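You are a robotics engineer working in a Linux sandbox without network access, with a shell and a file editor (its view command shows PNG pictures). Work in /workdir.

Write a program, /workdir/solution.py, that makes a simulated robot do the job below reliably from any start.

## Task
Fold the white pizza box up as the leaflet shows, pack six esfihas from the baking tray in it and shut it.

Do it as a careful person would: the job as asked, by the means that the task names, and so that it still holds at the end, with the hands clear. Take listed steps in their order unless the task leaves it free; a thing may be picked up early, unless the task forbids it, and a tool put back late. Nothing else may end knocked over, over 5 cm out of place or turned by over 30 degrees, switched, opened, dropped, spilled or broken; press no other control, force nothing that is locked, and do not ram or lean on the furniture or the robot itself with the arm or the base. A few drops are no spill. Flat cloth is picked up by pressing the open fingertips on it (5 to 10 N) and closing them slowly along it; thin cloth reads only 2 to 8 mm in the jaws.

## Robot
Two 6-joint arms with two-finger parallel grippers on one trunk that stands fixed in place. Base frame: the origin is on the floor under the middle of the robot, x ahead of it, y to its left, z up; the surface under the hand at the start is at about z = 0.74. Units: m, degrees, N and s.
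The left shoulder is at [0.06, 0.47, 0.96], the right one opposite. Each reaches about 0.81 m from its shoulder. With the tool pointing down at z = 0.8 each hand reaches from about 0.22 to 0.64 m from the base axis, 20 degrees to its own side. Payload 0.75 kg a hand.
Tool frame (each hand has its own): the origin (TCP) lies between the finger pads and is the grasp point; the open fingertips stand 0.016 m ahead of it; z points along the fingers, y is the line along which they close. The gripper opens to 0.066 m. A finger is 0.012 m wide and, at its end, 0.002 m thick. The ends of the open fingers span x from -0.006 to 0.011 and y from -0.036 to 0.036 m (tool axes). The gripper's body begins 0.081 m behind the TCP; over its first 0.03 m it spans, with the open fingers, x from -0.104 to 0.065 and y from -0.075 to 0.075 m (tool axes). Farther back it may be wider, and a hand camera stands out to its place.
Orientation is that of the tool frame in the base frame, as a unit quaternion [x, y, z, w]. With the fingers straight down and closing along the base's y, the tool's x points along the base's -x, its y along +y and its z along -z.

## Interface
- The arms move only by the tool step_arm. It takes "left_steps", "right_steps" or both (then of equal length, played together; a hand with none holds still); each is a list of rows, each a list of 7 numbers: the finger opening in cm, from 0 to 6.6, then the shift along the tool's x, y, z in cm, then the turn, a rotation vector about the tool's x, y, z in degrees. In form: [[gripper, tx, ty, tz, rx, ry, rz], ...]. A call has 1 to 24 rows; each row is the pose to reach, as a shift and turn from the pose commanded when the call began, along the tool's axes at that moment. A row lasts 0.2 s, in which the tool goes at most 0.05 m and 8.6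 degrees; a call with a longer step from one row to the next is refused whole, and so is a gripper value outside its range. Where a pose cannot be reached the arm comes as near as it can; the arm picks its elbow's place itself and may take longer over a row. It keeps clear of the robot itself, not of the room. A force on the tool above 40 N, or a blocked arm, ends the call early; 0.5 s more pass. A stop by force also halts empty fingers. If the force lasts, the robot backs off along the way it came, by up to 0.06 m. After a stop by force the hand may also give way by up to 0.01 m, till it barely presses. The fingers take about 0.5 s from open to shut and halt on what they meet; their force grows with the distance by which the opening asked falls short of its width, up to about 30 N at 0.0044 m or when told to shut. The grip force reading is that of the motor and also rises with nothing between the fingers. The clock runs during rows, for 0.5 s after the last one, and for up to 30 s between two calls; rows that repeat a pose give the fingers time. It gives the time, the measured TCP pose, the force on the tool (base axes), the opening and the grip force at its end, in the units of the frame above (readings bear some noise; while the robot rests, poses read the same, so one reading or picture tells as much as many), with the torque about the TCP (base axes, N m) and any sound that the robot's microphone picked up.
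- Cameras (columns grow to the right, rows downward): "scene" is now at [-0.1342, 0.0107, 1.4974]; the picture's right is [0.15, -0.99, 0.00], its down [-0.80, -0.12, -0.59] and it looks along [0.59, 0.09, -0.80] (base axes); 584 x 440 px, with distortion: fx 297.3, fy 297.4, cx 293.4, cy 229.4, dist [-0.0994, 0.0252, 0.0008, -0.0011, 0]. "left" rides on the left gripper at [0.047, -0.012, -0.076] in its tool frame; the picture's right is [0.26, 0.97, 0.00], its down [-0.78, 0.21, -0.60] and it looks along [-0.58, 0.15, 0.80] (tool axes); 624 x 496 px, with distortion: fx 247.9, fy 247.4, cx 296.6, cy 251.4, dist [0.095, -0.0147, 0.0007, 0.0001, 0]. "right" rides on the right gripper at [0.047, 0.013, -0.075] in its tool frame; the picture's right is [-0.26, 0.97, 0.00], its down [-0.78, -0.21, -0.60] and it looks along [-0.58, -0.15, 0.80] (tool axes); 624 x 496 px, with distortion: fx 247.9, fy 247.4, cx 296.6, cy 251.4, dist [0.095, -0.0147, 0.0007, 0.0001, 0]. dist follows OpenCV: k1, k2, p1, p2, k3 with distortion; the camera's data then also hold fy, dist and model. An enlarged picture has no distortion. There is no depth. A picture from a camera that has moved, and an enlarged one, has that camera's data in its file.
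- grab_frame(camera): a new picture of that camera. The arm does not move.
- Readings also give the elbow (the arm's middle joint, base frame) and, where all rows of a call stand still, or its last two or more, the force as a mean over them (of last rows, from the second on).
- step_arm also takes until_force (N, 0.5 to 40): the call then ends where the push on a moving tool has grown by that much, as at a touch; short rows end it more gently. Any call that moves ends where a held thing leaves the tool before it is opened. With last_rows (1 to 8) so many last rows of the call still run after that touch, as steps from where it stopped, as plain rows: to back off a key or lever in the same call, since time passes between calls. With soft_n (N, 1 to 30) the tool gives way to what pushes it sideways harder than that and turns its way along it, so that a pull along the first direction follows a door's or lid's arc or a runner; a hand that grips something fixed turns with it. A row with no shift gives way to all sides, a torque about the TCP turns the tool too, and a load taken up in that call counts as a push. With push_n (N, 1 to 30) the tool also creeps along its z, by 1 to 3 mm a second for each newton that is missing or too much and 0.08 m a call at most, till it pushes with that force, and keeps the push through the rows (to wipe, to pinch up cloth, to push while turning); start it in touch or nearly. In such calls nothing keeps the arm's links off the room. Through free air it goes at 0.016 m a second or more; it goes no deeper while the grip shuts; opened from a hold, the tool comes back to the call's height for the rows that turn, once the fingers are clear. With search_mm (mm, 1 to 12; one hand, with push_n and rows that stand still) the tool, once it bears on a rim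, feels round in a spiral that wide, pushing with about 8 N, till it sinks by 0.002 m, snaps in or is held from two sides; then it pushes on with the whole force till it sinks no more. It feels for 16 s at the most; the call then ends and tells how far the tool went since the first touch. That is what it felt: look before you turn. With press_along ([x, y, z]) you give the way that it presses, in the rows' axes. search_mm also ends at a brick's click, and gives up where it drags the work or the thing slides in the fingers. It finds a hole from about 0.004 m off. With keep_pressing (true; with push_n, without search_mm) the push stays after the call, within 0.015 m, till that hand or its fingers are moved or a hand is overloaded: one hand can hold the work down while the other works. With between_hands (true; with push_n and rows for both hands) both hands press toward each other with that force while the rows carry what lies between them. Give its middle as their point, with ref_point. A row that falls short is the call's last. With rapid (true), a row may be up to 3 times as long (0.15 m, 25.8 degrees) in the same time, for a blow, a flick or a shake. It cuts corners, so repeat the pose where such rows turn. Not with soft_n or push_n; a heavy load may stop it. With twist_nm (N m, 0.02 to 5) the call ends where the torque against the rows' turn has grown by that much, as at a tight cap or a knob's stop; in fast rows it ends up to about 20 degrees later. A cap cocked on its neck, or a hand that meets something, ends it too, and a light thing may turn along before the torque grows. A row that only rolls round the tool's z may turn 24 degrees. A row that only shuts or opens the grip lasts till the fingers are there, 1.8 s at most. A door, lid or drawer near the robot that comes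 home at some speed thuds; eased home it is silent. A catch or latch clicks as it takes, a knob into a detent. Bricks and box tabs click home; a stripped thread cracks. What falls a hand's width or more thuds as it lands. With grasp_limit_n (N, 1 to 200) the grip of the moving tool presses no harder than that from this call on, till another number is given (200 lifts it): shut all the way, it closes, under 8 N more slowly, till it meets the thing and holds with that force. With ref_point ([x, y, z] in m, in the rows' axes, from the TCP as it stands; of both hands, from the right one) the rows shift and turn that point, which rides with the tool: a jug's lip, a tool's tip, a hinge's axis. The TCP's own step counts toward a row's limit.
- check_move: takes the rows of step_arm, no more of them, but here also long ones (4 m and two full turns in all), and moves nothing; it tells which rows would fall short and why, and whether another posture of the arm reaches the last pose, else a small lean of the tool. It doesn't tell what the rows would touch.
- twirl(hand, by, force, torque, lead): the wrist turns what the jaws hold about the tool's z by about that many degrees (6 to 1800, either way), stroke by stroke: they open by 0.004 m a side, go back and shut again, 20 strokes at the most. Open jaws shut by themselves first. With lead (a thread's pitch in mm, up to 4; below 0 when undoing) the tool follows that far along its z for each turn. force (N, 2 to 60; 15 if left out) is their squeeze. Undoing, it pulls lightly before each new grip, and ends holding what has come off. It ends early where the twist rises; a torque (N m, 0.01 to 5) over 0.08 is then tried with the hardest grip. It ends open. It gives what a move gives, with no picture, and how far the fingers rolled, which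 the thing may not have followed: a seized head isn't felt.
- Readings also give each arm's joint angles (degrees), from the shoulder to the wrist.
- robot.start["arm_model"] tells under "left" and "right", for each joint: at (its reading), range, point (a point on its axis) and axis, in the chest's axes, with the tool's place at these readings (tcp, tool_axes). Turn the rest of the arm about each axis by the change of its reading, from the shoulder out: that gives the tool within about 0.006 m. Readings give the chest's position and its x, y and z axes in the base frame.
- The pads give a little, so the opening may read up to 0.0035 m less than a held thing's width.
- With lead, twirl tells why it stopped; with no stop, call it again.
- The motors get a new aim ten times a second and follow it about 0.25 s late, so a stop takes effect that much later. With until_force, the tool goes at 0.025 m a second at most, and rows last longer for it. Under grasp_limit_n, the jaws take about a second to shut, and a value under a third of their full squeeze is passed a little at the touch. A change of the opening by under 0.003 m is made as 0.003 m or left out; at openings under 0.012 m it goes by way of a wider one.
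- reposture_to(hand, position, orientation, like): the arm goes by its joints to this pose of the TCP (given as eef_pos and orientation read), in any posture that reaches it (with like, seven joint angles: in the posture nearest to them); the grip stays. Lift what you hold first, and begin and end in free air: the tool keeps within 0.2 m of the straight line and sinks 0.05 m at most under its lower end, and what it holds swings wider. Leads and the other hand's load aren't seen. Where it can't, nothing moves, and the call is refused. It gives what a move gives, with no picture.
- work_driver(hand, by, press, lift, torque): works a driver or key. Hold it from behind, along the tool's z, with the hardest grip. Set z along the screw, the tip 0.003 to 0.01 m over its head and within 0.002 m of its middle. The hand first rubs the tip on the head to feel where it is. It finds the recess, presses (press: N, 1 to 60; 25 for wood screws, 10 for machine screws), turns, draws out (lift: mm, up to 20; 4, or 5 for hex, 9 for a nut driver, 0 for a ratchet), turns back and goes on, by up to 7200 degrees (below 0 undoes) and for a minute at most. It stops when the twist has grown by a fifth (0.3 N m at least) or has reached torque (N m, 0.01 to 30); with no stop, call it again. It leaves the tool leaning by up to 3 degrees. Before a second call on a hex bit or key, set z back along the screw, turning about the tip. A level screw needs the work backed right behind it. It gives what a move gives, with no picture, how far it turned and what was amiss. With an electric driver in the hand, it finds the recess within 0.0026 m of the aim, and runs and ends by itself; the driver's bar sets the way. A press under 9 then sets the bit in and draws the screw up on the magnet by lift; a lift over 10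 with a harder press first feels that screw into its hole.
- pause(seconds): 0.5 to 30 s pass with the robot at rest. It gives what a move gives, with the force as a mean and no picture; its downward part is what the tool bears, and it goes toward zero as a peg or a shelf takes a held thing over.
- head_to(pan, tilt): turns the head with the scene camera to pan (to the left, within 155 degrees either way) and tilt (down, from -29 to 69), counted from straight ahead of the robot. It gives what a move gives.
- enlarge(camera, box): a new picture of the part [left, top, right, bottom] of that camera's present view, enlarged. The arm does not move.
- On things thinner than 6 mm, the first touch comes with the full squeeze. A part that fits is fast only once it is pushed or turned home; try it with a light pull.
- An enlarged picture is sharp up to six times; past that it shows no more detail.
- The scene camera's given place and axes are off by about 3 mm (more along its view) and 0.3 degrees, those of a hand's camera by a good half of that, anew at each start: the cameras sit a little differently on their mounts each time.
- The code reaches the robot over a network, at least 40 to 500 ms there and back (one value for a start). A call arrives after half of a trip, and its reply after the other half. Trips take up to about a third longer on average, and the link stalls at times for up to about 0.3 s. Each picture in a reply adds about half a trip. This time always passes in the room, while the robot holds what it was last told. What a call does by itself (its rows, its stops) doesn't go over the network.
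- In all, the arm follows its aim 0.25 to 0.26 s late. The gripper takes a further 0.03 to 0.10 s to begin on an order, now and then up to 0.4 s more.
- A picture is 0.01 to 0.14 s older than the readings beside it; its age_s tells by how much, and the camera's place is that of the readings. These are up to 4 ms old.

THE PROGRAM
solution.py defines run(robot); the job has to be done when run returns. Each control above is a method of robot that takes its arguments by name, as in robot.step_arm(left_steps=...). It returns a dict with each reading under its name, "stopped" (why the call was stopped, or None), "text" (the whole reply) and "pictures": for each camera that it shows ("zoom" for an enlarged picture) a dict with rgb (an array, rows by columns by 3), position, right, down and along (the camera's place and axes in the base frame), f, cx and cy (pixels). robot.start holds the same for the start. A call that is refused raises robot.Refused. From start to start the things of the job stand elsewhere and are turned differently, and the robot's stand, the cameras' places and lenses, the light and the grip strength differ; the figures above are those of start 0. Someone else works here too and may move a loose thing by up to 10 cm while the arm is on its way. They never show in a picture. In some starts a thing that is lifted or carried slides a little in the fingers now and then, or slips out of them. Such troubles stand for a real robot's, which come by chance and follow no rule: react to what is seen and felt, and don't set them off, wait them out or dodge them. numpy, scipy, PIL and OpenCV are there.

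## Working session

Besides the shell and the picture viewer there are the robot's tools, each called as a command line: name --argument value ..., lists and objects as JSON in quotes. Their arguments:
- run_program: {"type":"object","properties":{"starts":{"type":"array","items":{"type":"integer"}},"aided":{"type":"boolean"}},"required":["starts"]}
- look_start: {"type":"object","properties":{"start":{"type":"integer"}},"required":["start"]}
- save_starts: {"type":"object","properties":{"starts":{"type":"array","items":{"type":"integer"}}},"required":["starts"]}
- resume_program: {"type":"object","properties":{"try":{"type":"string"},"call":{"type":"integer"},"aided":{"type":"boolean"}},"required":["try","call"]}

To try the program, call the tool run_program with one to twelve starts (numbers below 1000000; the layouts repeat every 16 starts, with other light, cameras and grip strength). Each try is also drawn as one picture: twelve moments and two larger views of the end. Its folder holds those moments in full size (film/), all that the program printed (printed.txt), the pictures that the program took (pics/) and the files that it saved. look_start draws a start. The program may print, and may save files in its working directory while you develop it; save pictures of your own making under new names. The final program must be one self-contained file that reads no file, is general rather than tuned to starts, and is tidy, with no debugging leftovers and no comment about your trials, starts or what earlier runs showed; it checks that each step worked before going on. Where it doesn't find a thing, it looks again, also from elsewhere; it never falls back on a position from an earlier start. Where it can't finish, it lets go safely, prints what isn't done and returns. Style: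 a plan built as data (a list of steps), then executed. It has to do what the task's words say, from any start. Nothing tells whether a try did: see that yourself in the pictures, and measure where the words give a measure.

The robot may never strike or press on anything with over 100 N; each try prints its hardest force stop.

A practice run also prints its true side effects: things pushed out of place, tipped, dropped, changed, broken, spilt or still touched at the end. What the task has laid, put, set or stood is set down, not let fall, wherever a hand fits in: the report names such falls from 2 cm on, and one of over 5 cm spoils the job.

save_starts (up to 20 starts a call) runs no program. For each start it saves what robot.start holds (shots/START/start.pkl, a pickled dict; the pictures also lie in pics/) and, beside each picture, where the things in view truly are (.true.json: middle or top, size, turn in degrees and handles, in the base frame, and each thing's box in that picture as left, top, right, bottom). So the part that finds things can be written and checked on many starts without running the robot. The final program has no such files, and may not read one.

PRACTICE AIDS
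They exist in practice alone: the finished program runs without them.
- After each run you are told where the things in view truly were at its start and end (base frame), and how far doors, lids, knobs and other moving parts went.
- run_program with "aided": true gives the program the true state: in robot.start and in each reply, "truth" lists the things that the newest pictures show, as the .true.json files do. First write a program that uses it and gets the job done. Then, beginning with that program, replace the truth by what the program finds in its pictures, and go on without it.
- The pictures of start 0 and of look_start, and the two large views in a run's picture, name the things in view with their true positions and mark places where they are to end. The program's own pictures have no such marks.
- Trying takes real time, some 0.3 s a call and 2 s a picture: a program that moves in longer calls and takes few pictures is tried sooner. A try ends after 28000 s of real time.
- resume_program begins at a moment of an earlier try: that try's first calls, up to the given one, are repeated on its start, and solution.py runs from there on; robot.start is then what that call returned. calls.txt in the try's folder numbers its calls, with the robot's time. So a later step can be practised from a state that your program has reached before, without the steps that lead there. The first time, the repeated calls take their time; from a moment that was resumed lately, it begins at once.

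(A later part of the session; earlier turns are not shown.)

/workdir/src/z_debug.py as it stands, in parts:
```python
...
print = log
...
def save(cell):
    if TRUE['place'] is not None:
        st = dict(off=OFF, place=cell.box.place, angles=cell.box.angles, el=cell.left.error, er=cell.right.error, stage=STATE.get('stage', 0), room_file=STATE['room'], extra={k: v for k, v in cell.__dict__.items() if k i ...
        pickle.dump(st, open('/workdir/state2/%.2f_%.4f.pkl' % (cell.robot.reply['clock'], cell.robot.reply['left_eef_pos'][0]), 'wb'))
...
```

```bash
cd /workdir; cat /tmp/sl.sh /tmp/sh.sh; cat src/t4.py src/t4.sh; nproc
```

```text
grep -v "swing_to\|settle\|reposture\|head_to\|RESUMED\| fingers " /workdir/runs/$1/log.txt | cut -c1-${2:-130}
awk '/STEP shut_lid/{f=1} f' /workdir/runs/$1/log.txt | grep -v "swing_to\|settle\|reposture\|head_to\|RESUMED\| fingers " | cut -c1-${2:-130}
"""Offline planner test: moves succeed, looks give the nominal outcome."""
exec(open('/workdir/src/t2.py').read())
def trial(n):
    global pick_up,set_down,expect
    r=Robot(n); cell=Cell(r); T=[t for t in truth0(n)['things']]; b=[t for t in T if t['name']=='white pizza box'][0]
    view=View(pickle.load(open('/workdir/over/%d.pkl'%n,'rb')),cell.room); cell.box=Box((b['centre'][0]*1000,b['centre'][1]*1000,b['yaw']))
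    es=[e for e in FE(view,(450,-120),330) if abs(cell.box.to_box(e)[:2]).max()>110]; cell.room.survey(view,cell.box,es); cell.left.measured=True; cell.clicks=2
    out=[]; last=[cell.box.place.copy()]
    def look():
        if abs(cell.box.place-last[0]).max()>1: out.append('->(%.0f,%.0f,%.0f)'%tuple(cell.box.place)); last[0]=cell.box.place.copy()
        cell.box=cell.box.bent(cell.outcomes[0] if cell.outcomes else {}); cell.focus=None; cell.outcomes=[]
    ch=cell.choose
    def choose(o,p):
        c,post=ch(o,p); out.append('%s%+.0f'%(''.join(w[0] for w in getattr(c,'name','SHUT').split()),cell.margins(cell.left,p(c),post,cell.here())[0])); return c,post
    def pu(a,s,t):
        out.append('%s%d'%(a.side[0].upper(),t)); k=[i for i,e in enumerate(es) if np.linalg.norm(e-s)<5]
        a.go(round_esfiha(a,s,t,75,OPEN),CARRYING[a.side]); a.path([round_esfiha(a,s,t,4,50)])
        if k: del es[k[0]]
        else: out[-1]+='*'; cell.packed=[e for e in cell.packed if np.linalg.norm(e-cell.box.to_box(s)[:2])>5]
        return s,6
    def sd(a,p,t,h):
        SD(a,p,t,h)
        if outside_by(cell.box,p)<0: cell.packed.append(cell.box.to_box(p)[:2])
        else: es.append(p); out[-1]+='T'
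    def expect(h,o):
        if not h and o not in ('the esfiha is not in the fingers','the esfiha has slipped out'): raise Retry(o)
    pick_up=pu; set_down=sd; cell.outside=es
    cell.look=look; cell.confirm=lambda *a:True; cell.choose=choose; cell.overview=lambda:None; cell.esfihas_outside=lambda v:es
    def measure(arm,count):
        out.append('views %d'%len([c for spot in product((-90, 90), (-120, 120, 320), [0]) for c in arm.viewpoints(cell.box.to_world(spot), 230, (-25, 0, 20, 40))]))
    cell.measure=measure
    Arm.settle=lambda s:0; Arm.view=lambda s:0
    def touch(s,pose,push): s.path([pose]); return 0
    Arm.touch=touch
    if os.environ.get('PACK'): cell.box=cell.box.bent({**LOCKED,'near back ear':85,'far back ear':85,'back wall':10,'near wing':89,'far wing':89,'flap':58})
    for stage in PLAN[6 if os.environ.get('PACK') else 1:]:
        stage=stage._replace(look=lambda c:look())
        if not work(cell,stage): out.append('GIVEUP %s'%stage.title); break
        out.append('|')
    print(n,' '.join(out),r.n); return cell
SD,FE=set_down,find_esfihas
if __name__=='__main__':
    for n in map(int,sys.argv[1:]): trial(n)
cd /workdir/src; a=("$@"); h=$(( (${#a[@]}+1)/2 )); OMP_NUM_THREADS=1 python t4.py "${a[@]:0:h}" > /tmp/o1 2>&1 & OMP_NUM_THREADS=1 python t4.py "${a[@]:h}" > /tmp/o2 2>&1; wait; cat /tmp/o1 /tmp/o2 | uniq -c | sed -E 's/( ->\([^)]*\))\1+/\1*/g' | cut -c5-620
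2
```

```bash
cd /workdir; bash /tmp/sl.sh 116_start6 150 | awk '/STEP rock/{f=1} f' | head -150
```

```text
STEP rock front wall call 519 real 756
 MOVE
 hover fs 102 0 +1 +1 523 pic 129 t 886 place 344 184 8 d 2.8 -1.5 -0.3  
   524 move_box l @ 106 -3 19 e 0 -1 0 F 1 -1 2 g 32.3 0N  box 341 186 8  
   525 move_box l @ 105 -3 19 e -0 -1 1 F -7 6 3 g 2.0 21N  box 342 186 8  
   527 move_box l @ 105 -2 18 e -0 -0 -1 F 1 -2 6 g 2.0 21N fs=83 box 368 301 0  
   528 move_box l @ 111 -2 71 e -0 -0 0 F 0 -1 -5 g 32.0 0N fs=82 box 368 301 0  
 LOOK 533 pic 131 t 900 place 370 298 0 d 2.1 -2.7 0.1  
STEP rock front wall call 533 real 778
 hover fw -76 -106 -1 +1 537 pic 133 t 905 place 371 299 0 d 2.2 -2.0 0.1  
   538 rock l @ -75 -108 17 e -1 1 -0 F 1 -1 2 g 30.0 0N  box 368 301 0  
   539 rock l @ -74 -104 16 e -1 -1 -0 F 2 -4 -1 g 2.0 21N nfe=90 box 367 299 0  
   540 rock l @ -72 -104 12 e 1 0 -0 F -2 2 11 g 2.3 21N ns=89 box 367 300 0  
   541 rock l @ -72 -87 7 e 0 -1 -5 F -4 8 8 g 2.6 21N fw=37 nfe=88 ns=91 fs=81 box 362 277 3 37 
   542 rock l @ -71 -105 10 e -2 2 -2 F 4 -4 -0 g 2.0 21N fw=15 wt=1 iw=1 box 361 304 1 1 
   543 rock l @ -69 -107 16 e -0 0 1 F -2 -0 -3 g 20.1 0N nfe=77 ns=82 box 361 304 1  
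   544 rock l @ -70 -110 75 e -1 0 -0 F 0 1 -4 g 20.1 0N  box 361 304 1  
 LOOK 551 pic 136 t 930 place 362 303 2 d 0.5 -1.0 0.4 fw=13 
STEP raise_strip call 551 real 806
 MOVE
 hover fs 102 0 +1 +1 555 pic 138 t 939 place 363 303 2 d 1.4 -0.7 0.4  
   556 move_box l @ 104 -0 19 e -1 -0 1 F 1 -1 2 g 31.7 0N  box 361 304 1  
   557 move_box l @ 104 0 19 e -1 0 1 F -6 3 1 g 2.0 21N fs=83 box 361 304 1  
   559 move_box l @ 104 -0 18 e -2 1 0 F 1 -1 2 g 2.0 21N  box 347 421 0  
   560 move_box l @ 112 -1 72 e -0 1 1 F -1 1 -4 g 32.0 0N  box 347 421 0  
 LOOK 565 pic 140 t 953 place 347 419 0 d -0.4 -1.5 0.2  
STEP raise_strip call 565 real 828
 hover fw 0 -106 -1 +1 569 pic 142 t 957 place 350 421 0 d 2.7 -0.1 0.2  
   570 slide_in l @ 4 -196 26 e 0 0 1 F -4 6 3 g 35.0 0N  box 347 421 0  
   572 slide_in l @ 2 -165 19 e -1 -1 0 F 4 -6 -5 g 35.0 0N  box 347 421 0  
   573 raise_strip l @ 2 -164 31 e -1 1 1 F 4 -5 -5 g 2.6 9N fw=21 wt=8 iw=8 box 347 421 0 1 
   574 raise_strip l @ 2 -124 65 e 1 1 -1 F 5 -3 -1 g 2.3 21N fw=63 nfe=82 wt=19 iw=18 ns=78 ffe=82 fs=77 box 351 434 -1 1 
   575 raise_strip l @ 1 -160 39 e -2 0 1 F -4 4 3 g 2.0 21N fw=31 nfe=77 wt=6 iw=5 ffe=74 box 345 420 1 1 
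   576 raise_strip l @ 2 -159 40 e -1 1 2 F -5 6 2 g 22.1 0N  box 345 419 1  
   577 raise_strip l @ 2 -193 69 e -0 -0 2 F -4 6 3 g 22.1 0N  box 345 419 1  
 LOOK 584 pic 145 t 983 place 346 417 1 d 0.2 -1.3 -0.4 fw=30 wt=2 iw=7 BAD wt 2/6
STEP raise_wall call 584 real 857
 hover fw 0 -106 -1 +1 588 pic 147 t 990 place 348 419 1 d 2.3 0.2 -0.2  BAD wt 2/6
   589 slide_in l @ 1 -187 58 e -1 -0 1 F 5 -7 -4 g 29.7 0N  box 345 419 1  
   591 slide_in l @ 1 -134 11 e -1 0 0 F 2 -1 3 g 17.8 0N  box 345 419 1  
   592 raise_wall l @ 2 -128 18 e 0 -1 -2 F 6 -6 -3 g 2.3 17N fw=40 box 345 419 1  
   593 raise_wall l @ 2 -106 28 e -3 0 -1 F 3 -3 2 g 3.3 19N fw=94 nfe=108 ns=77 ffe=106 box 344 425 0  
   594 raise_wall l @ 3 -120 25 e -2 -1 -1 F -4 4 2 g 2.3 16N fw=61 nfe=80 ffe=80 fs=76 box 342 419 1  
   595 raise_wall l @ 3 -121 26 e -1 -0 -0 F -6 4 2 g 16.2 0N fw=50 nfe=77 ffe=76 box 343 420 1  
   596 raise_wall l @ 4 -159 93 e 0 1 1 F -0 -0 -4 g 16.2 0N fw=46 ffe=74 box 343 420 1  
 LOOK 603 pic 150 t 1016 place 343 419 1 d -0.1 -1.0 -0.1 fw=47 BAD wt 2/5
STEP crease_top call 603 real 889
 hover fw 0 -106 -1 +1 607 pic 152 t 1023 place 346 419 1 d 2.2 -0.4 0.0  BAD wt 2/5
   608 pinch_and_roll l @ 2 -138 35 e -0 1 -1 F 0 -1 2 g 2.3 21N  box 343 421 1  
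   609 pinch_and_roll l @ 2 -106 47 e -2 1 -0 F 1 -1 7 g 2.6 21N fw=91 nfe=94 wt=17 iw=6 ffe=94 box 343 423 0  
   610 pinch_and_roll l @ 2 -104 46 e -2 1 0 F -7 3 21 g 2.6 21N nfe=105 wt=55 iw=8 ns=80 ffe=105 fs=80 box 343 423 0  
   611 crease_top l @ 3 -135 38 e -0 -0 -0 F -4 4 2 g 2.3 21N fw=50 nfe=79 wt=27 iw=5 ffe=78 box 342 420 1  
   612 crease_top l @ 3 -137 38 e 0 -0 0 F -4 4 2 g 18.5 0N wt=26 box 342 421 1  
   613 crease_top l @ 3 -147 106 e -0 1 0 F 1 -0 -4 g 18.5 0N  box 342 421 1  
 LOOK 620 pic 155 t 1048 place 343 420 1 d 0.1 -1.0 0.2 fw=49 wt=29 iw=1 
STEP fold_strip call 620 real 922
 hover fw 0 -106 -1 +1 624 pic 157 t 1056 place 345 420 1 d 2.3 -0.9 0.2  
   625 pinch_and_roll l @ 2 -140 59 e -1 2 -0 F -1 2 3 g 2.0 21N  box 342 423 1  
   626 pinch_and_roll l @ 1 -106 63 e -2 -0 -1 F 1 -1 6 g 2.0 21N fw=72 nfe=85 wt=44 iw=10 ns=78 ffe=85 fs=78 box 343 425 0  
   627 pinch_and_roll l @ 2 -86 53 e -1 0 -1 F -5 -0 17 g 2.3 21N fw=86 nfe=99 wt=61 iw=13 ns=80 ffe=99 fs=80 box 343 425 0  
   628 roll_strip l @ 1 -72 35 e -1 1 -2 F -4 2 3 g 32.7 2N fw=85 nfe=91 wt=94 ns=90 ffe=90 fs=90 box 343 425 0  
   629 roll_strip l @ 3 -74 50 e -0 -1 -1 F -4 3 12 g 31.0 0N nfe=89 iw=16 box 343 425 0  
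   630 roll_strip l @ 3 -80 42 e 0 2 -3 F -3 5 6 g 1.3 0N fw=89 iw=13 box 343 421 0  
   631 roll_strip l @ 2 -79 43 e -3 4 -4 F 2 -0 5 g 2.3 0N fw=86 box 341 421 0  
   632 roll_strip l @ 3 -96 53 e -2 5 -4 F -0 2 -3 g 50.2 0N iw=11 box 342 417 0  
   633 roll_strip l @ 3 -97 32 e -3 2 -5 F -4 4 3 g 50.5 0N  box 341 416 0  
   634 clamp_strip l @ 4 -96 32 e -3 1 -1 F 0 -1 1 g 29.7 6N fw=88 wt=98 iw=31 box 339 421 0  ['stopped in row 9 (left hand): the held thing left the 
   635 clamp_strip l @ 4 -96 32 e -3 1 -1 F 3 -4 2 g 29.7 6N  box 339 421 0  
   636 clamp_strip l @ 5 -98 13 e -2 -2 1 F -0 -2 14 g 28.7 8N iw=60 box 339 420 0  
   637 clamp_strip l @ 4 -99 13 e 1 3 2 F -7 6 10 g 27.1 17N fw=91 nfe=91 wt=89 iw=69 box 342 418 1  
   640 clamp_strip l @ 3 -110 14 e -0 -0 0 F -4 3 1 g 66.0 0N fw=51 nfe=80 wt=57 iw=51 ns=82 ffe=81 fs=82 box 341 428 1  
   641 clamp_strip l @ 4 -110 98 e 1 -0 -0 F 1 0 -4 g 66.0 0N  box 341 428 1  
 LOOK 647 pic 160 t 1100 place 342 428 1 d 0.4 -0.3 0.1 fw=50 wt=50 iw=60 ns=82 nfe=78 fs=83 ffe=78 BAD iw 60/51 wt 50/57
STEP fold_strip call 647 real 979
 hover fw 0 -106 -1 +1 651 pic 162 t 1109 place 344 427 1 d 2.5 -1.1 0.1  BAD iw 60/51 wt 50/57
   652 fold_strip l @ 2 -132 47 e 0 -1 1 F -3 3 4 g 26.4 0N fw=39 nfe=77 ffe=76 box 342 435 1  
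   653 clamp_strip l @ 0 -127 46 e -1 -11 13 F -6 -5 34 g 28.4 0N nfe=95 wt=73 iw=53 ns=89 ffe=94 fs=89 box 342 448 1  
   654 clamp_strip l @ -0 -134 44 e -1 -16 33 F -1 -1 3 g 29.0 0N fw=30 nfe=87 wt=75 ns=91 ffe=86 fs=91 box 342 448 1  ['stopped in row 4 (left hand):
again: stopped in row 4 (left hand): the force on the tool passed its limit at 44 N (the readings are from after the stop); the commanded pose is now 
   656 let_go l @ -1 -132 98 e -0 2 -2 F -1 0 -4 g 41.3 0N fw=40 nfe=77 wt=57 iw=51 ns=82 ffe=77 fs=82 box 342 453 1  
 LOOK 663 pic 165 t 1130 place 342 453 1 d -0.2 -0.1 -0.2 fw=40 wt=51 iw=58 ns=82 nfe=76 fs=83 ffe=76 BAD iw 58/51 wt 51/57
STEP fold_strip call 663 real 1008
 hover fw 0 -106 -1 +1 667 pic 167 t 1140 place 344 452 1 d 2.1 -1.1 -0.1  BAD iw 58/51 wt 51/57
   668 fold_strip l @ 2 -130 49 e 0 -0 1 F -4 4 4 g 18.8 0N fw=39 box 342 453 1  
   669 clamp_strip l @ 0 -122 47 e -1 -5 15 F -5 1 2 g 26.7 0N fw=46 nfe=100 wt=67 iw=56 ns=88 ffe=99 fs=88 box 342 473 1  ['stopped in row 19 (left h
again: stopped in row 19 (left hand): the force on the tool passed its limit at 52 N (the readings are from after the stop); the commanded pose is now
   671 let_go l @ -0 -124 101 e 1 -0 -1 F -0 -0 -4 g 39.6 0N nfe=80 wt=57 iw=51 ns=82 ffe=80 fs=82 box 343 475 1  
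 LOOK 678 pic 170 t 1159 place 343 475 1 d -0.5 0.2 -0.4 fw=49 wt=51 iw=60 ns=82 nfe=76 fs=83 ffe=74 BAD iw 60/51 nfe 76/80 wt 51/57 ffe 74/80
STEP fold_strip call 678 real 1039
 hover fw 0 -106 -1 +1 682 pic 172 t 1168 place 345 475 1 d 1.8 -0.2 -0.4  BAD iw 60/51 nfe 76/80 wt 51/57 ffe 74/80
   683 fold_strip l @ 1 -131 48 e -0 -1 1 F -4 2 3 g 25.7 0N fw=39 nfe=77 ffe=76 box 343 482 1  
   684 clamp_strip l @ 0 -125 47 e -1 -9 14 F -4 2 2 g 28.4 0N fw=45 nfe=97 wt=70 iw=53 ns=88 ffe=96 fs=88 box 344 495 0  ['stopped in row 19 (left ha
again: stopped in row 19 (left hand): the force on the tool passed its limit at 47 N (the readings are from after the stop); the commanded pose is now
   686 let_go l @ -1 -129 99 e 1 1 -3 F 0 2 -4 g 40.6 0N nfe=79 wt=57 iw=51 ns=82 ffe=80 fs=82 box 345 500 0  
 LOOK 693 pic 175 t 1187 place 345 500 1 d -0.7 -0.0 0.4 fw=47 wt=51 iw=60 ns=82 nfe=76 fs=83 ffe=74 BAD iw 60/51 nfe 76/79 wt 51/57 ffe 74/80
STEP fold_strip call 693 real 1068
 hover fw 0 -106 -1 +1 697 pic 177 t 1197 place 347 500 1 d 1.6 0.0 0.4  BAD iw 60/51 nfe 76/79 wt 51/57 ffe 74/80
   698 fold_strip l @ -1 -131 48 e -0 -1 1 F -3 1 4 g 24.1 0N fw=38 nfe=77 ffe=76 box 346 506 1  
   699 clamp_strip l @ 0 -131 43 e -0 -11 10 F -6 -8 29 g 26.4 0N fw=28 nfe=91 wt=78 ns=90 ffe=90 fs=90 box 347 525 0  
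   700 clamp_strip l @ 1 -150 38 e 1 -12 27 F 4 1 -1 g 28.1 0N fw=12 nfe=78 wt=70 iw=53 ns=83 ffe=76 fs=83 box 347 541 0 6 ['stopped in row 4 (left ha
again: stopped in row 4 (left hand): the force on the tool passed its limit at 43 N (the readings are from after the stop); the commanded pose is now 
   702 let_go l @ 0 -154 94 e -3 -1 1 F 0 -1 -5 g 40.9 0N fw=22 wt=50 iw=42 box 347 549 -1 6 
 LOOK 709 pic 180 t 1218 place 317 504 14 d 3.5 -16.0 -0.6 fw=46 wt=54 iw=64 ns=82 nfe=76 fs=83 ffe=74 BAD iw 64/40 fw 46/23 wt 54/47
STEP fold_strip call 709 real 1107
 hover fw 0 -106 -1 +1 713 pic 182 t 1236 place 319 503 14 d 5.2 -16.6 -0.4  BAD iw 64/40 fw 46/23 wt 54/47
   714 fold_strip l @ -0 -143 44 e -0 -1 0 F -6 2 2 g 25.1 0N fw=16 iw=43 box 313 520 14  
   715 clamp_strip l @ -1 -134 30 e -5 3 -3 F 5 -2 -3 g 28.4 0N fw=20 wt=51 iw=45 box 306 543 13  
   716 clamp_strip l @ -1 -142 10 e -5 0 -2 F -0 -1 7 g 25.1 1N fw=6 wt=56 box 305 547 13  
   717 clamp_strip l @ -0 -152 9 e 2 1 1 F -5 3 6 g 4.0 21N fw=4 wt=64 iw=42 box 307 551 14  
   719 clamp_strip l @ -0 -153 5 e 1 0 1 F -5 2 20 g 4.3 13N fw=-0 wt=68 box 307 551 14  
   720 clamp_strip l @ -0 -152 5 e 1 0 1 F -2 1 15 g 4.6 9N  box 307 551 14  
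   721 clamp_strip l @ -0 -153 5 e 1 -0 1 F 2 2 14 g 5.0 6N wt=65 box 307 551 14  
   722 clamp_strip l @ -0 -153 5 e 1 -0 1 F -2 3 9 g 5.3 3N  box 307 551 14  
   724 clamp_strip l @ -2 -172 11 e -0 -1 0 F -5 3 3 g 66.0 0N fw=12 box 302 572 14  
   725 clamp_strip l @ -1 -170 97 e -0 0 0 F -0 -0 -4 g 66.0 0N fw=14 wt=52 box 302 570 14  
 LOOK 731 pic 185 t 1266 place 314 535 14 d 11.1 -34.6 -0.6 fw=90 wt=72 iw=120 ns=125 nfe=121 fs=87 ffe=86 BAD iw 120/42 nfe 121/76 ns 125/82 fs 87/82
STEP press_strip call 731 real 1147
 hover fw 0 -106 +1 +1 735 pic 187 t 1277 place 312 536 14 d 9.9 -33.9 -0.6  BAD iw 120/42 nfe 121/76 ns 125/82 fs 87/82 fw 90/14 wt 72/52 ffe 86/74
   736 press_strip l @ -0 -136 57 e -1 1 -0 F 1 -0 3 g 39.9 0N fw=12 iw=46 box 302 570 14  
   737 press_strip l @ 1 -135 47 e -1 1 -0 F 1 2 7 g 39.9 0N fw=-0 wt=57 iw=56 box 302 570 13  
   738 press_strip l @ 2 -134 45 e -1 3 -1 F -4 4 13 g 39.6 0N wt=51 iw=66 box 302 570 13  
   739 press_strip l @ -0 -126 41 e -1 3 -4 F -1 3 6 g 40.3 1N wt=56 iw=73 box 303 563 14  
   740 press_strip l @ -0 -130 98 e -1 -0 -1 F -0 1 -4 g 39.9 0N fw=14 iw=51 box 303 563 14  
 LOOK 747 pic 190 t 1293 place 313 527 14 d 9.8 -36.1 -0.3 fw=102 wt=81 iw=125 ns=124 nfe=110 fs=83 ffe=107 BAD iw 125/51 nfe 110/76 ns 124/82 fw 102/
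STEP press_strip call 747 real 1175
 hover fw 0 -106 +1 +1 751 pic 192 t 1306 place 312 525 14 d 9.0 -38.0 -0.3  BAD iw 125/51 nfe 110/76 ns 124/82 fw 102/14 wt 81/57 ffe 107/74
   752 press_strip l @ -2 -138 57 e -1 2 0 F 1 0 3 g 39.9 0N  box 303 563 14  
   755 press_strip l @ -3 -142 46 e -1 1 -1 F 1 -1 3 g 39.9 0N fw=18 box 303 565 14  
   756 press_strip l @ -3 -143 44 e -2 1 -2 F 2 -1 1 g 39.9 0N  box 302 566 14  
   757 press_strip l @ -4 -144 42 e -3 1 -3 F -2 -0 2 g 39.9 0N  box 302 568 14  
   758 press_strip l @ -1 -145 98 e 0 1 -1 F -1 1 -4 g 39.9 0N  box 302 568 14  
 LOOK 765 pic 195 t 1324 place 313 534 14 d 10.5 -34.2 -0.3 fw=95 wt=76 iw=127 ns=125 nfe=112 fs=85 ffe=106 BAD iw 127/51 nfe 112/76 ns 125/82 fw 95/1
STEP press_strip call 765 real 1202
 hover fw 0 -106 +1 +1 769 pic 197 t 1335 place 310 531 14 d 8.1 -36.7 -0.4  BAD iw 127/51 nfe 112/76 ns 125/82 fw 95/18 wt 76/57 ffe 106/74
   770 press_strip l @ -2 -137 57 e -0 2 0 F 1 1 2 g 40.3 0N  box 302 568 14  
   772 press_strip l @ -5 -142 46 e -3 1 -1 F 1 -1 3 g 40.3 0N  box 301 572 14  
   773 press_strip l @ -5 -144 43 e -3 1 -3 F -3 -1 1 g 40.3 0N  box 300 574 14  
   774 press_strip l @ -6 -144 43 e -4 2 -2 F -3 0 -0 g 40.3 0N  box 300 575 14  
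   775 press_strip l @ -2 -145 99 e -0 1 0 F -1 -1 -4 g 40.3 0N  box 300 575 14  
 LOOK 782 pic 200 t 1352 place 311 541 14 d 10.8 -33.8 -0.5 fw=94 wt=76 iw=127 ns=125 nfe=111 fs=86 ffe=105 BAD iw 127/51 nfe 111/76 ns 125/82 fs 86/8
STEP press_strip call 782 real 1229
 hover fw 0 -106 +1 +1 786 pic 202 t 1363 place 308 541 14 d 7.8 -34.0 -0.6  BAD iw 127/51 fbe 15/84 nfe 111/76 ns 125/82 fs 86/82 fw 94/18 wt 76/57 f
   787 press_strip l @ -2 -137 57 e 0 -1 0 F 0 1 3 g 39.9 0N  box 300 575 14  
   790 press_strip l @ -2 -140 46 e -2 -0 -1 F 1 -2 3 g 39.9 0N fw=19 wt=58 box 299 579 13  
   791 press_strip l @ -4 -142 43 e -3 1 -3 F -3 -0 3 g 39.9 0N  box 298 582 14  
   792 press_strip l @ -5 -143 43 e -3 1 -2 F -0 -0 -1 g 39.9 0N  box 298 583 14  
   793 press_strip l @ -3 -144 99 e -1 0 0 F 0 -1 -4 g 39.9 0N wt=57 box 298 583 14  
 LOOK 800 pic 205 t 1380 place 309 550 14 d 10.9 -33.0 -0.4 fw=94 wt=75 iw=128 ns=126 nfe=110 fs=86 ffe=105 BAD iw 128/51 nfe 110/76 ns 126/82 fs 86/8
STEP press_strip call 800 real 1255
 hover fw 0 -106 +1 +1 804 pic 207 t 1391 place 309 547 14 d 10.8 -36.2 -0.5  BAD iw 128/51 fbe 15/84 nfe 110/76 ns 126/82 fs 86/82 fw 94/19 wt 75/57 
```

```bash
cd /workdir; ls runs/115*/ runs/115*/film runs/116_start9/film | head -80; python -c "
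from PIL import Image
im=Image.open('start0/pics/000_right.png'); print(im.size); im.resize((1248,992),Image.LANCZOS).save('/tmp/r.png')"
```

```text
runs/115_start1/:
calls.txt
film
film.png
lid109.pkl
lid148.pkl
lid163.pkl
lid34.pkl
lid60.pkl
lid94.pkl
log.txt
overview108.pkl
overview147.pkl
overview162.pkl
overview2.pkl
overview33.pkl
overview59.pkl
overview93.pkl
pics
printed.txt
seen.pkl
solution.py
views.pkl

runs/115_start1/film:
00_1684s.png
01_1685s.png
02_1742s.png
03_1742s.png
04_1782s.png
05_1838s.png
06_1862s.png
07_1922s.png
08_1943s.png
09_1943s.png
10_1948s.png
11_1948s.png

runs/116_start9/film:
00_0s.png
01_44s.png
02_126s.png
03_199s.png
04_318s.png
05_493s.png
06_757s.png
07_933s.png
08_1151s.png
09_1287s.png
10_1557s.png
11_1621s.png
(624, 496)
```

View /tmp/r.png

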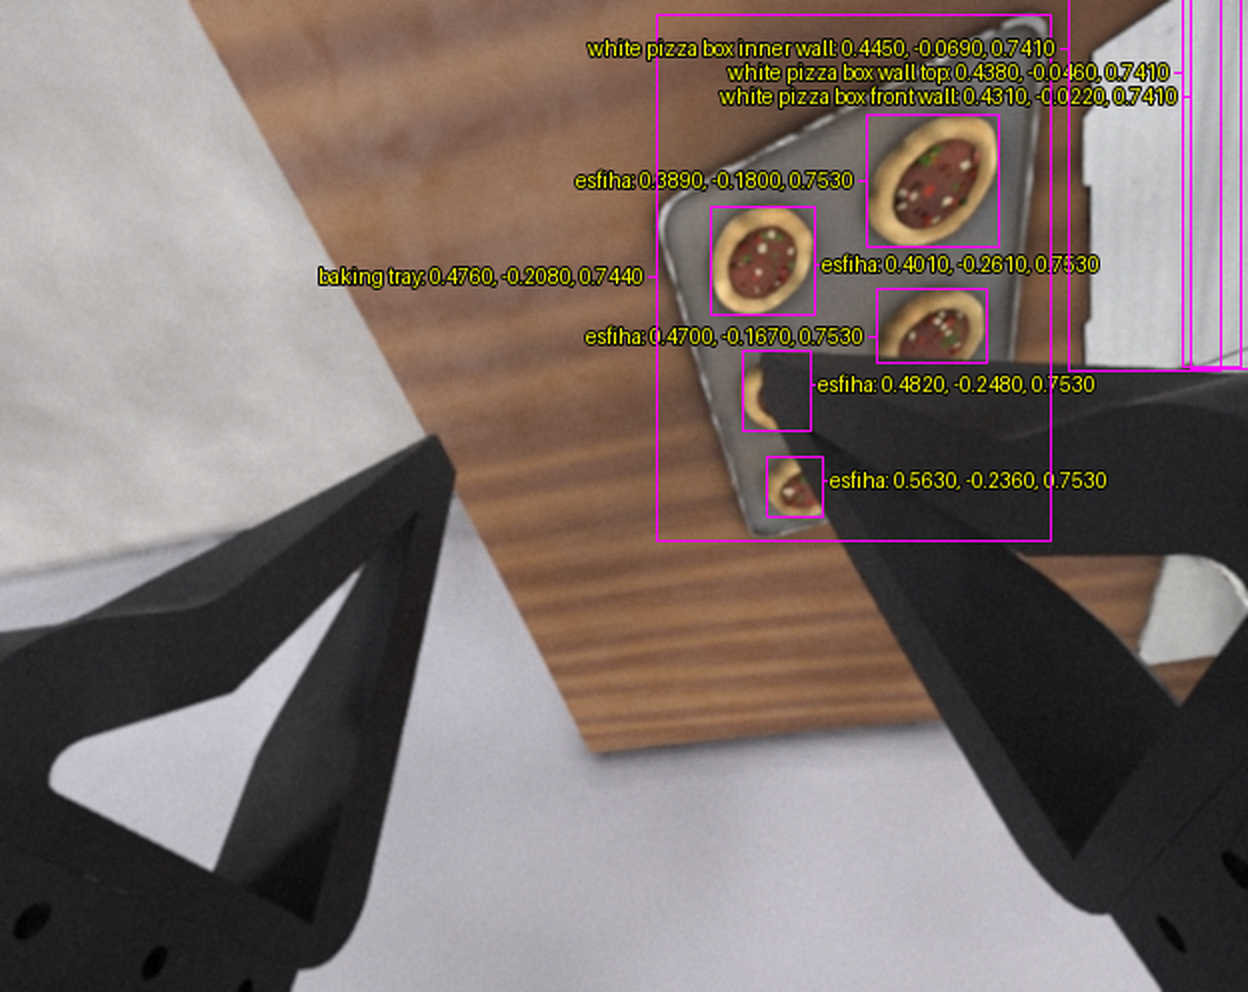

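```bash
cd /workdir; cat > /tmp/fp.py <<'E'
import numpy as np, cv2
K=np.array([[247.9,0,296.6],[0,247.4,251.4],[0,0,1]]); D=np.array([0.095,-0.0147,0.0007,0.0001,0])
eye=np.array([47,13,-75.]); R=np.array([[-0.26,0.97,0],[-0.78,-0.21,-0.6],[-0.58,-0.15,0.8]])
def ray(p):
    x,y=cv2.undistortPoints(np.array([[p]],float)/2,K,D)[0,0]; return np.array([x,y,1])@R
print('inner edge on y=-33')
pts=[]
for p in [(455,470),(440,560),(415,680),(390,800),(365,900)]:
    r=ray(p); q=eye+r*(-33-eye[1])/r[1]; pts.append(q); print(p,q.round(1))
pts=np.array(pts); a,b=np.polyfit(pts[:,2],pts[:,0],1); print(a,b)
for p in [(437,435),(330,515),(215,598),(120,615),(0,660),(355,570),(235,690),(60,760)]:
    r=ray(p); t=(a*eye[2]+b-eye[0])/(r[0]-a*r[2]); print(p,(eye+t*r).round(1))
print('far edge, on x=-6..')
for p in [(430,437),(250,525),(100,605)]:
    r=ray(p)
    print(p,[(eye+r*(x-eye[0])/r[0]).round(1) for x in (-2,-10,-20)])
E
python /tmp/fp.py; ls runs/115_start1/pics | head -30
```

```text
inner edge on y=-33
(455, 470) [ -4.9 -33.   20.5]
(440, 560) [-10.6 -33.   -3.5]
(415, 680) [-15.1 -33.  -26.9]
(390, 800) [-18.4 -33.  -42.9]
(365, 900) [-19.7 -33.  -53. ]
0.2022117252896926 -9.460076552464848
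(437, 435) [ -2.3 -40.1  35.5]
(330, 515) [ -6.4 -62.6  15.4]
(215, 598) [ -9.8 -82.1  -1.6]
(120, 615) [  -9.6 -104.    -0.7]
(0, 660) [ -10.6 -127.1   -5.8]
(355, 570) [ -9.9 -51.2  -2. ]
(235, 690) [-14.  -66.8 -22.7]
(60, 760) [-15.3 -95.  -28.8]
far edge, on x=-6..
(430, 437) [array([ -2. , -41.7,  34.7]), array([-10. , -50.6,  52.6]), array([-20. , -61.7,  75. ])]
(250, 525) [array([ -2. , -76.6,  11.2]), array([-10. , -91.2,  25.2]), array([ -20. , -109.5,   42.8])]
(100, 605) [array([ -2. , -96.2,  -6.3]), array([ -10. , -114.1,    4.9]), array([ -20. , -136.4,   18.9])]
1072_zoom.json
1072_zoom.png
1074_scene.json
1074_scene.png
1079_zoom.json
1079_zoom.png
1080_right.json
1080_right.png
1105_scene.json
1105_scene.png
1106_zoom.json
1106_zoom.png
1111_zoom.json
1111_zoom.png
1112_right.json
1112_right.png
1131_scene.json
1131_scene.png
1132_zoom.json
1132_zoom.png
1137_zoom.json
1137_zoom.png
1138_right.json
1138_right.png
1165_scene.json
1165_scene.png
1166_zoom.json
1166_zoom.png
1169_zoom.json
1169_zoom.png
```

View /workdir/runs/115_start1/film.png

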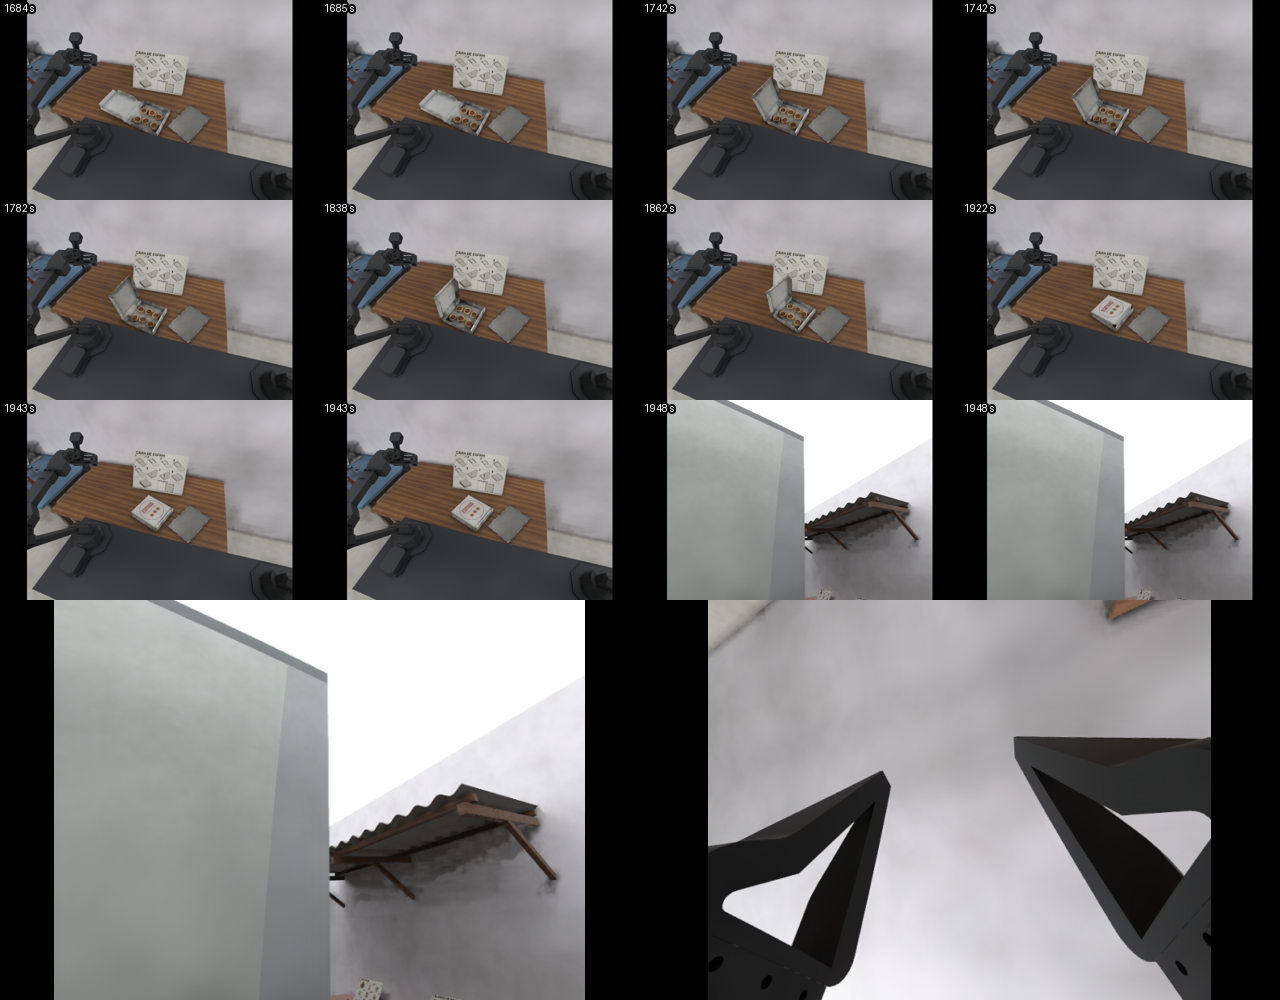

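```bash
cd /workdir; cat >> /tmp/fp.py <<'E'
print('near face x=9')
for p in [(437,435),(330,515),(215,598),(120,615),(0,660),(355,570),(235,690),(60,760),(415,515),(310,920),(215,870)]:
    r=ray(p); print(p,(eye+r*(9-eye[0])/r[0]).round(1), (eye+r*(14-eye[0])/r[0]).round(1))
print('right finger')
for p in [(765,352),(900,405),(1010,438),(1130,405),(1240,388),(1020,555),(860,470)]:
    r=ray(p); print(p,(eye+r*(9-eye[0])/r[0]).round(1), (eye+r*(14-eye[0])/r[0]).round(1))
E
python /tmp/fp.py | sed -n '/near face/,$p'
```

```text
near face x=9
(437, 435) [  9.  -28.   10.2] [ 14.  -22.6  -1. ]
(330, 515) [  9.  -40.9 -10.6] [ 14.  -33.8 -19.1]
(215, 598) [  9.  -50.7 -25.9] [ 14.  -42.3 -32.3]
(120, 615) [  9.  -65.5 -25.1] [ 14.  -55.2 -31.7]
(0, 660) [  9.  -79.4 -29.3] [ 14.  -67.2 -35.4]
(355, 570) [  9.  -29.9 -26.2] [ 14.  -24.3 -32.6]
(235, 690) [  9.  -36.7 -42.4] [ 14.  -30.2 -46.7]
(60, 760) [  9.  -52.9 -46.8] [ 14.  -44.2 -50.5]
(415, 515) [  9.  -24.5 -16.1] [ 14.  -19.6 -23.8]
(310, 920) [  9.  -17.  -63.1] [ 14.  -13.  -64.7]
(215, 870) [  9.  -27.  -59.2] [ 14.  -21.7 -61.3]
right finger
(765, 352) [ 9.  34.2 10.6] [14.  31.4 -0.7]
(900, 405) [  9.   43.5 -15.7] [ 14.   39.5 -23.5]
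(1010, 438) [  9.   48.7 -26.8] [ 14.   44.  -33.2]
(1130, 405) [  9.   59.8 -25.4] [ 14.   53.6 -31.9]
(1240, 388) [  9.   67.6 -26.3] [ 14.   60.4 -32.7]
(1020, 555) [  9.   40.1 -42.6] [ 14.   36.5 -46.9]
(860, 470) [  9.   34.3 -27.1] [ 14.   31.5 -33.4]
```

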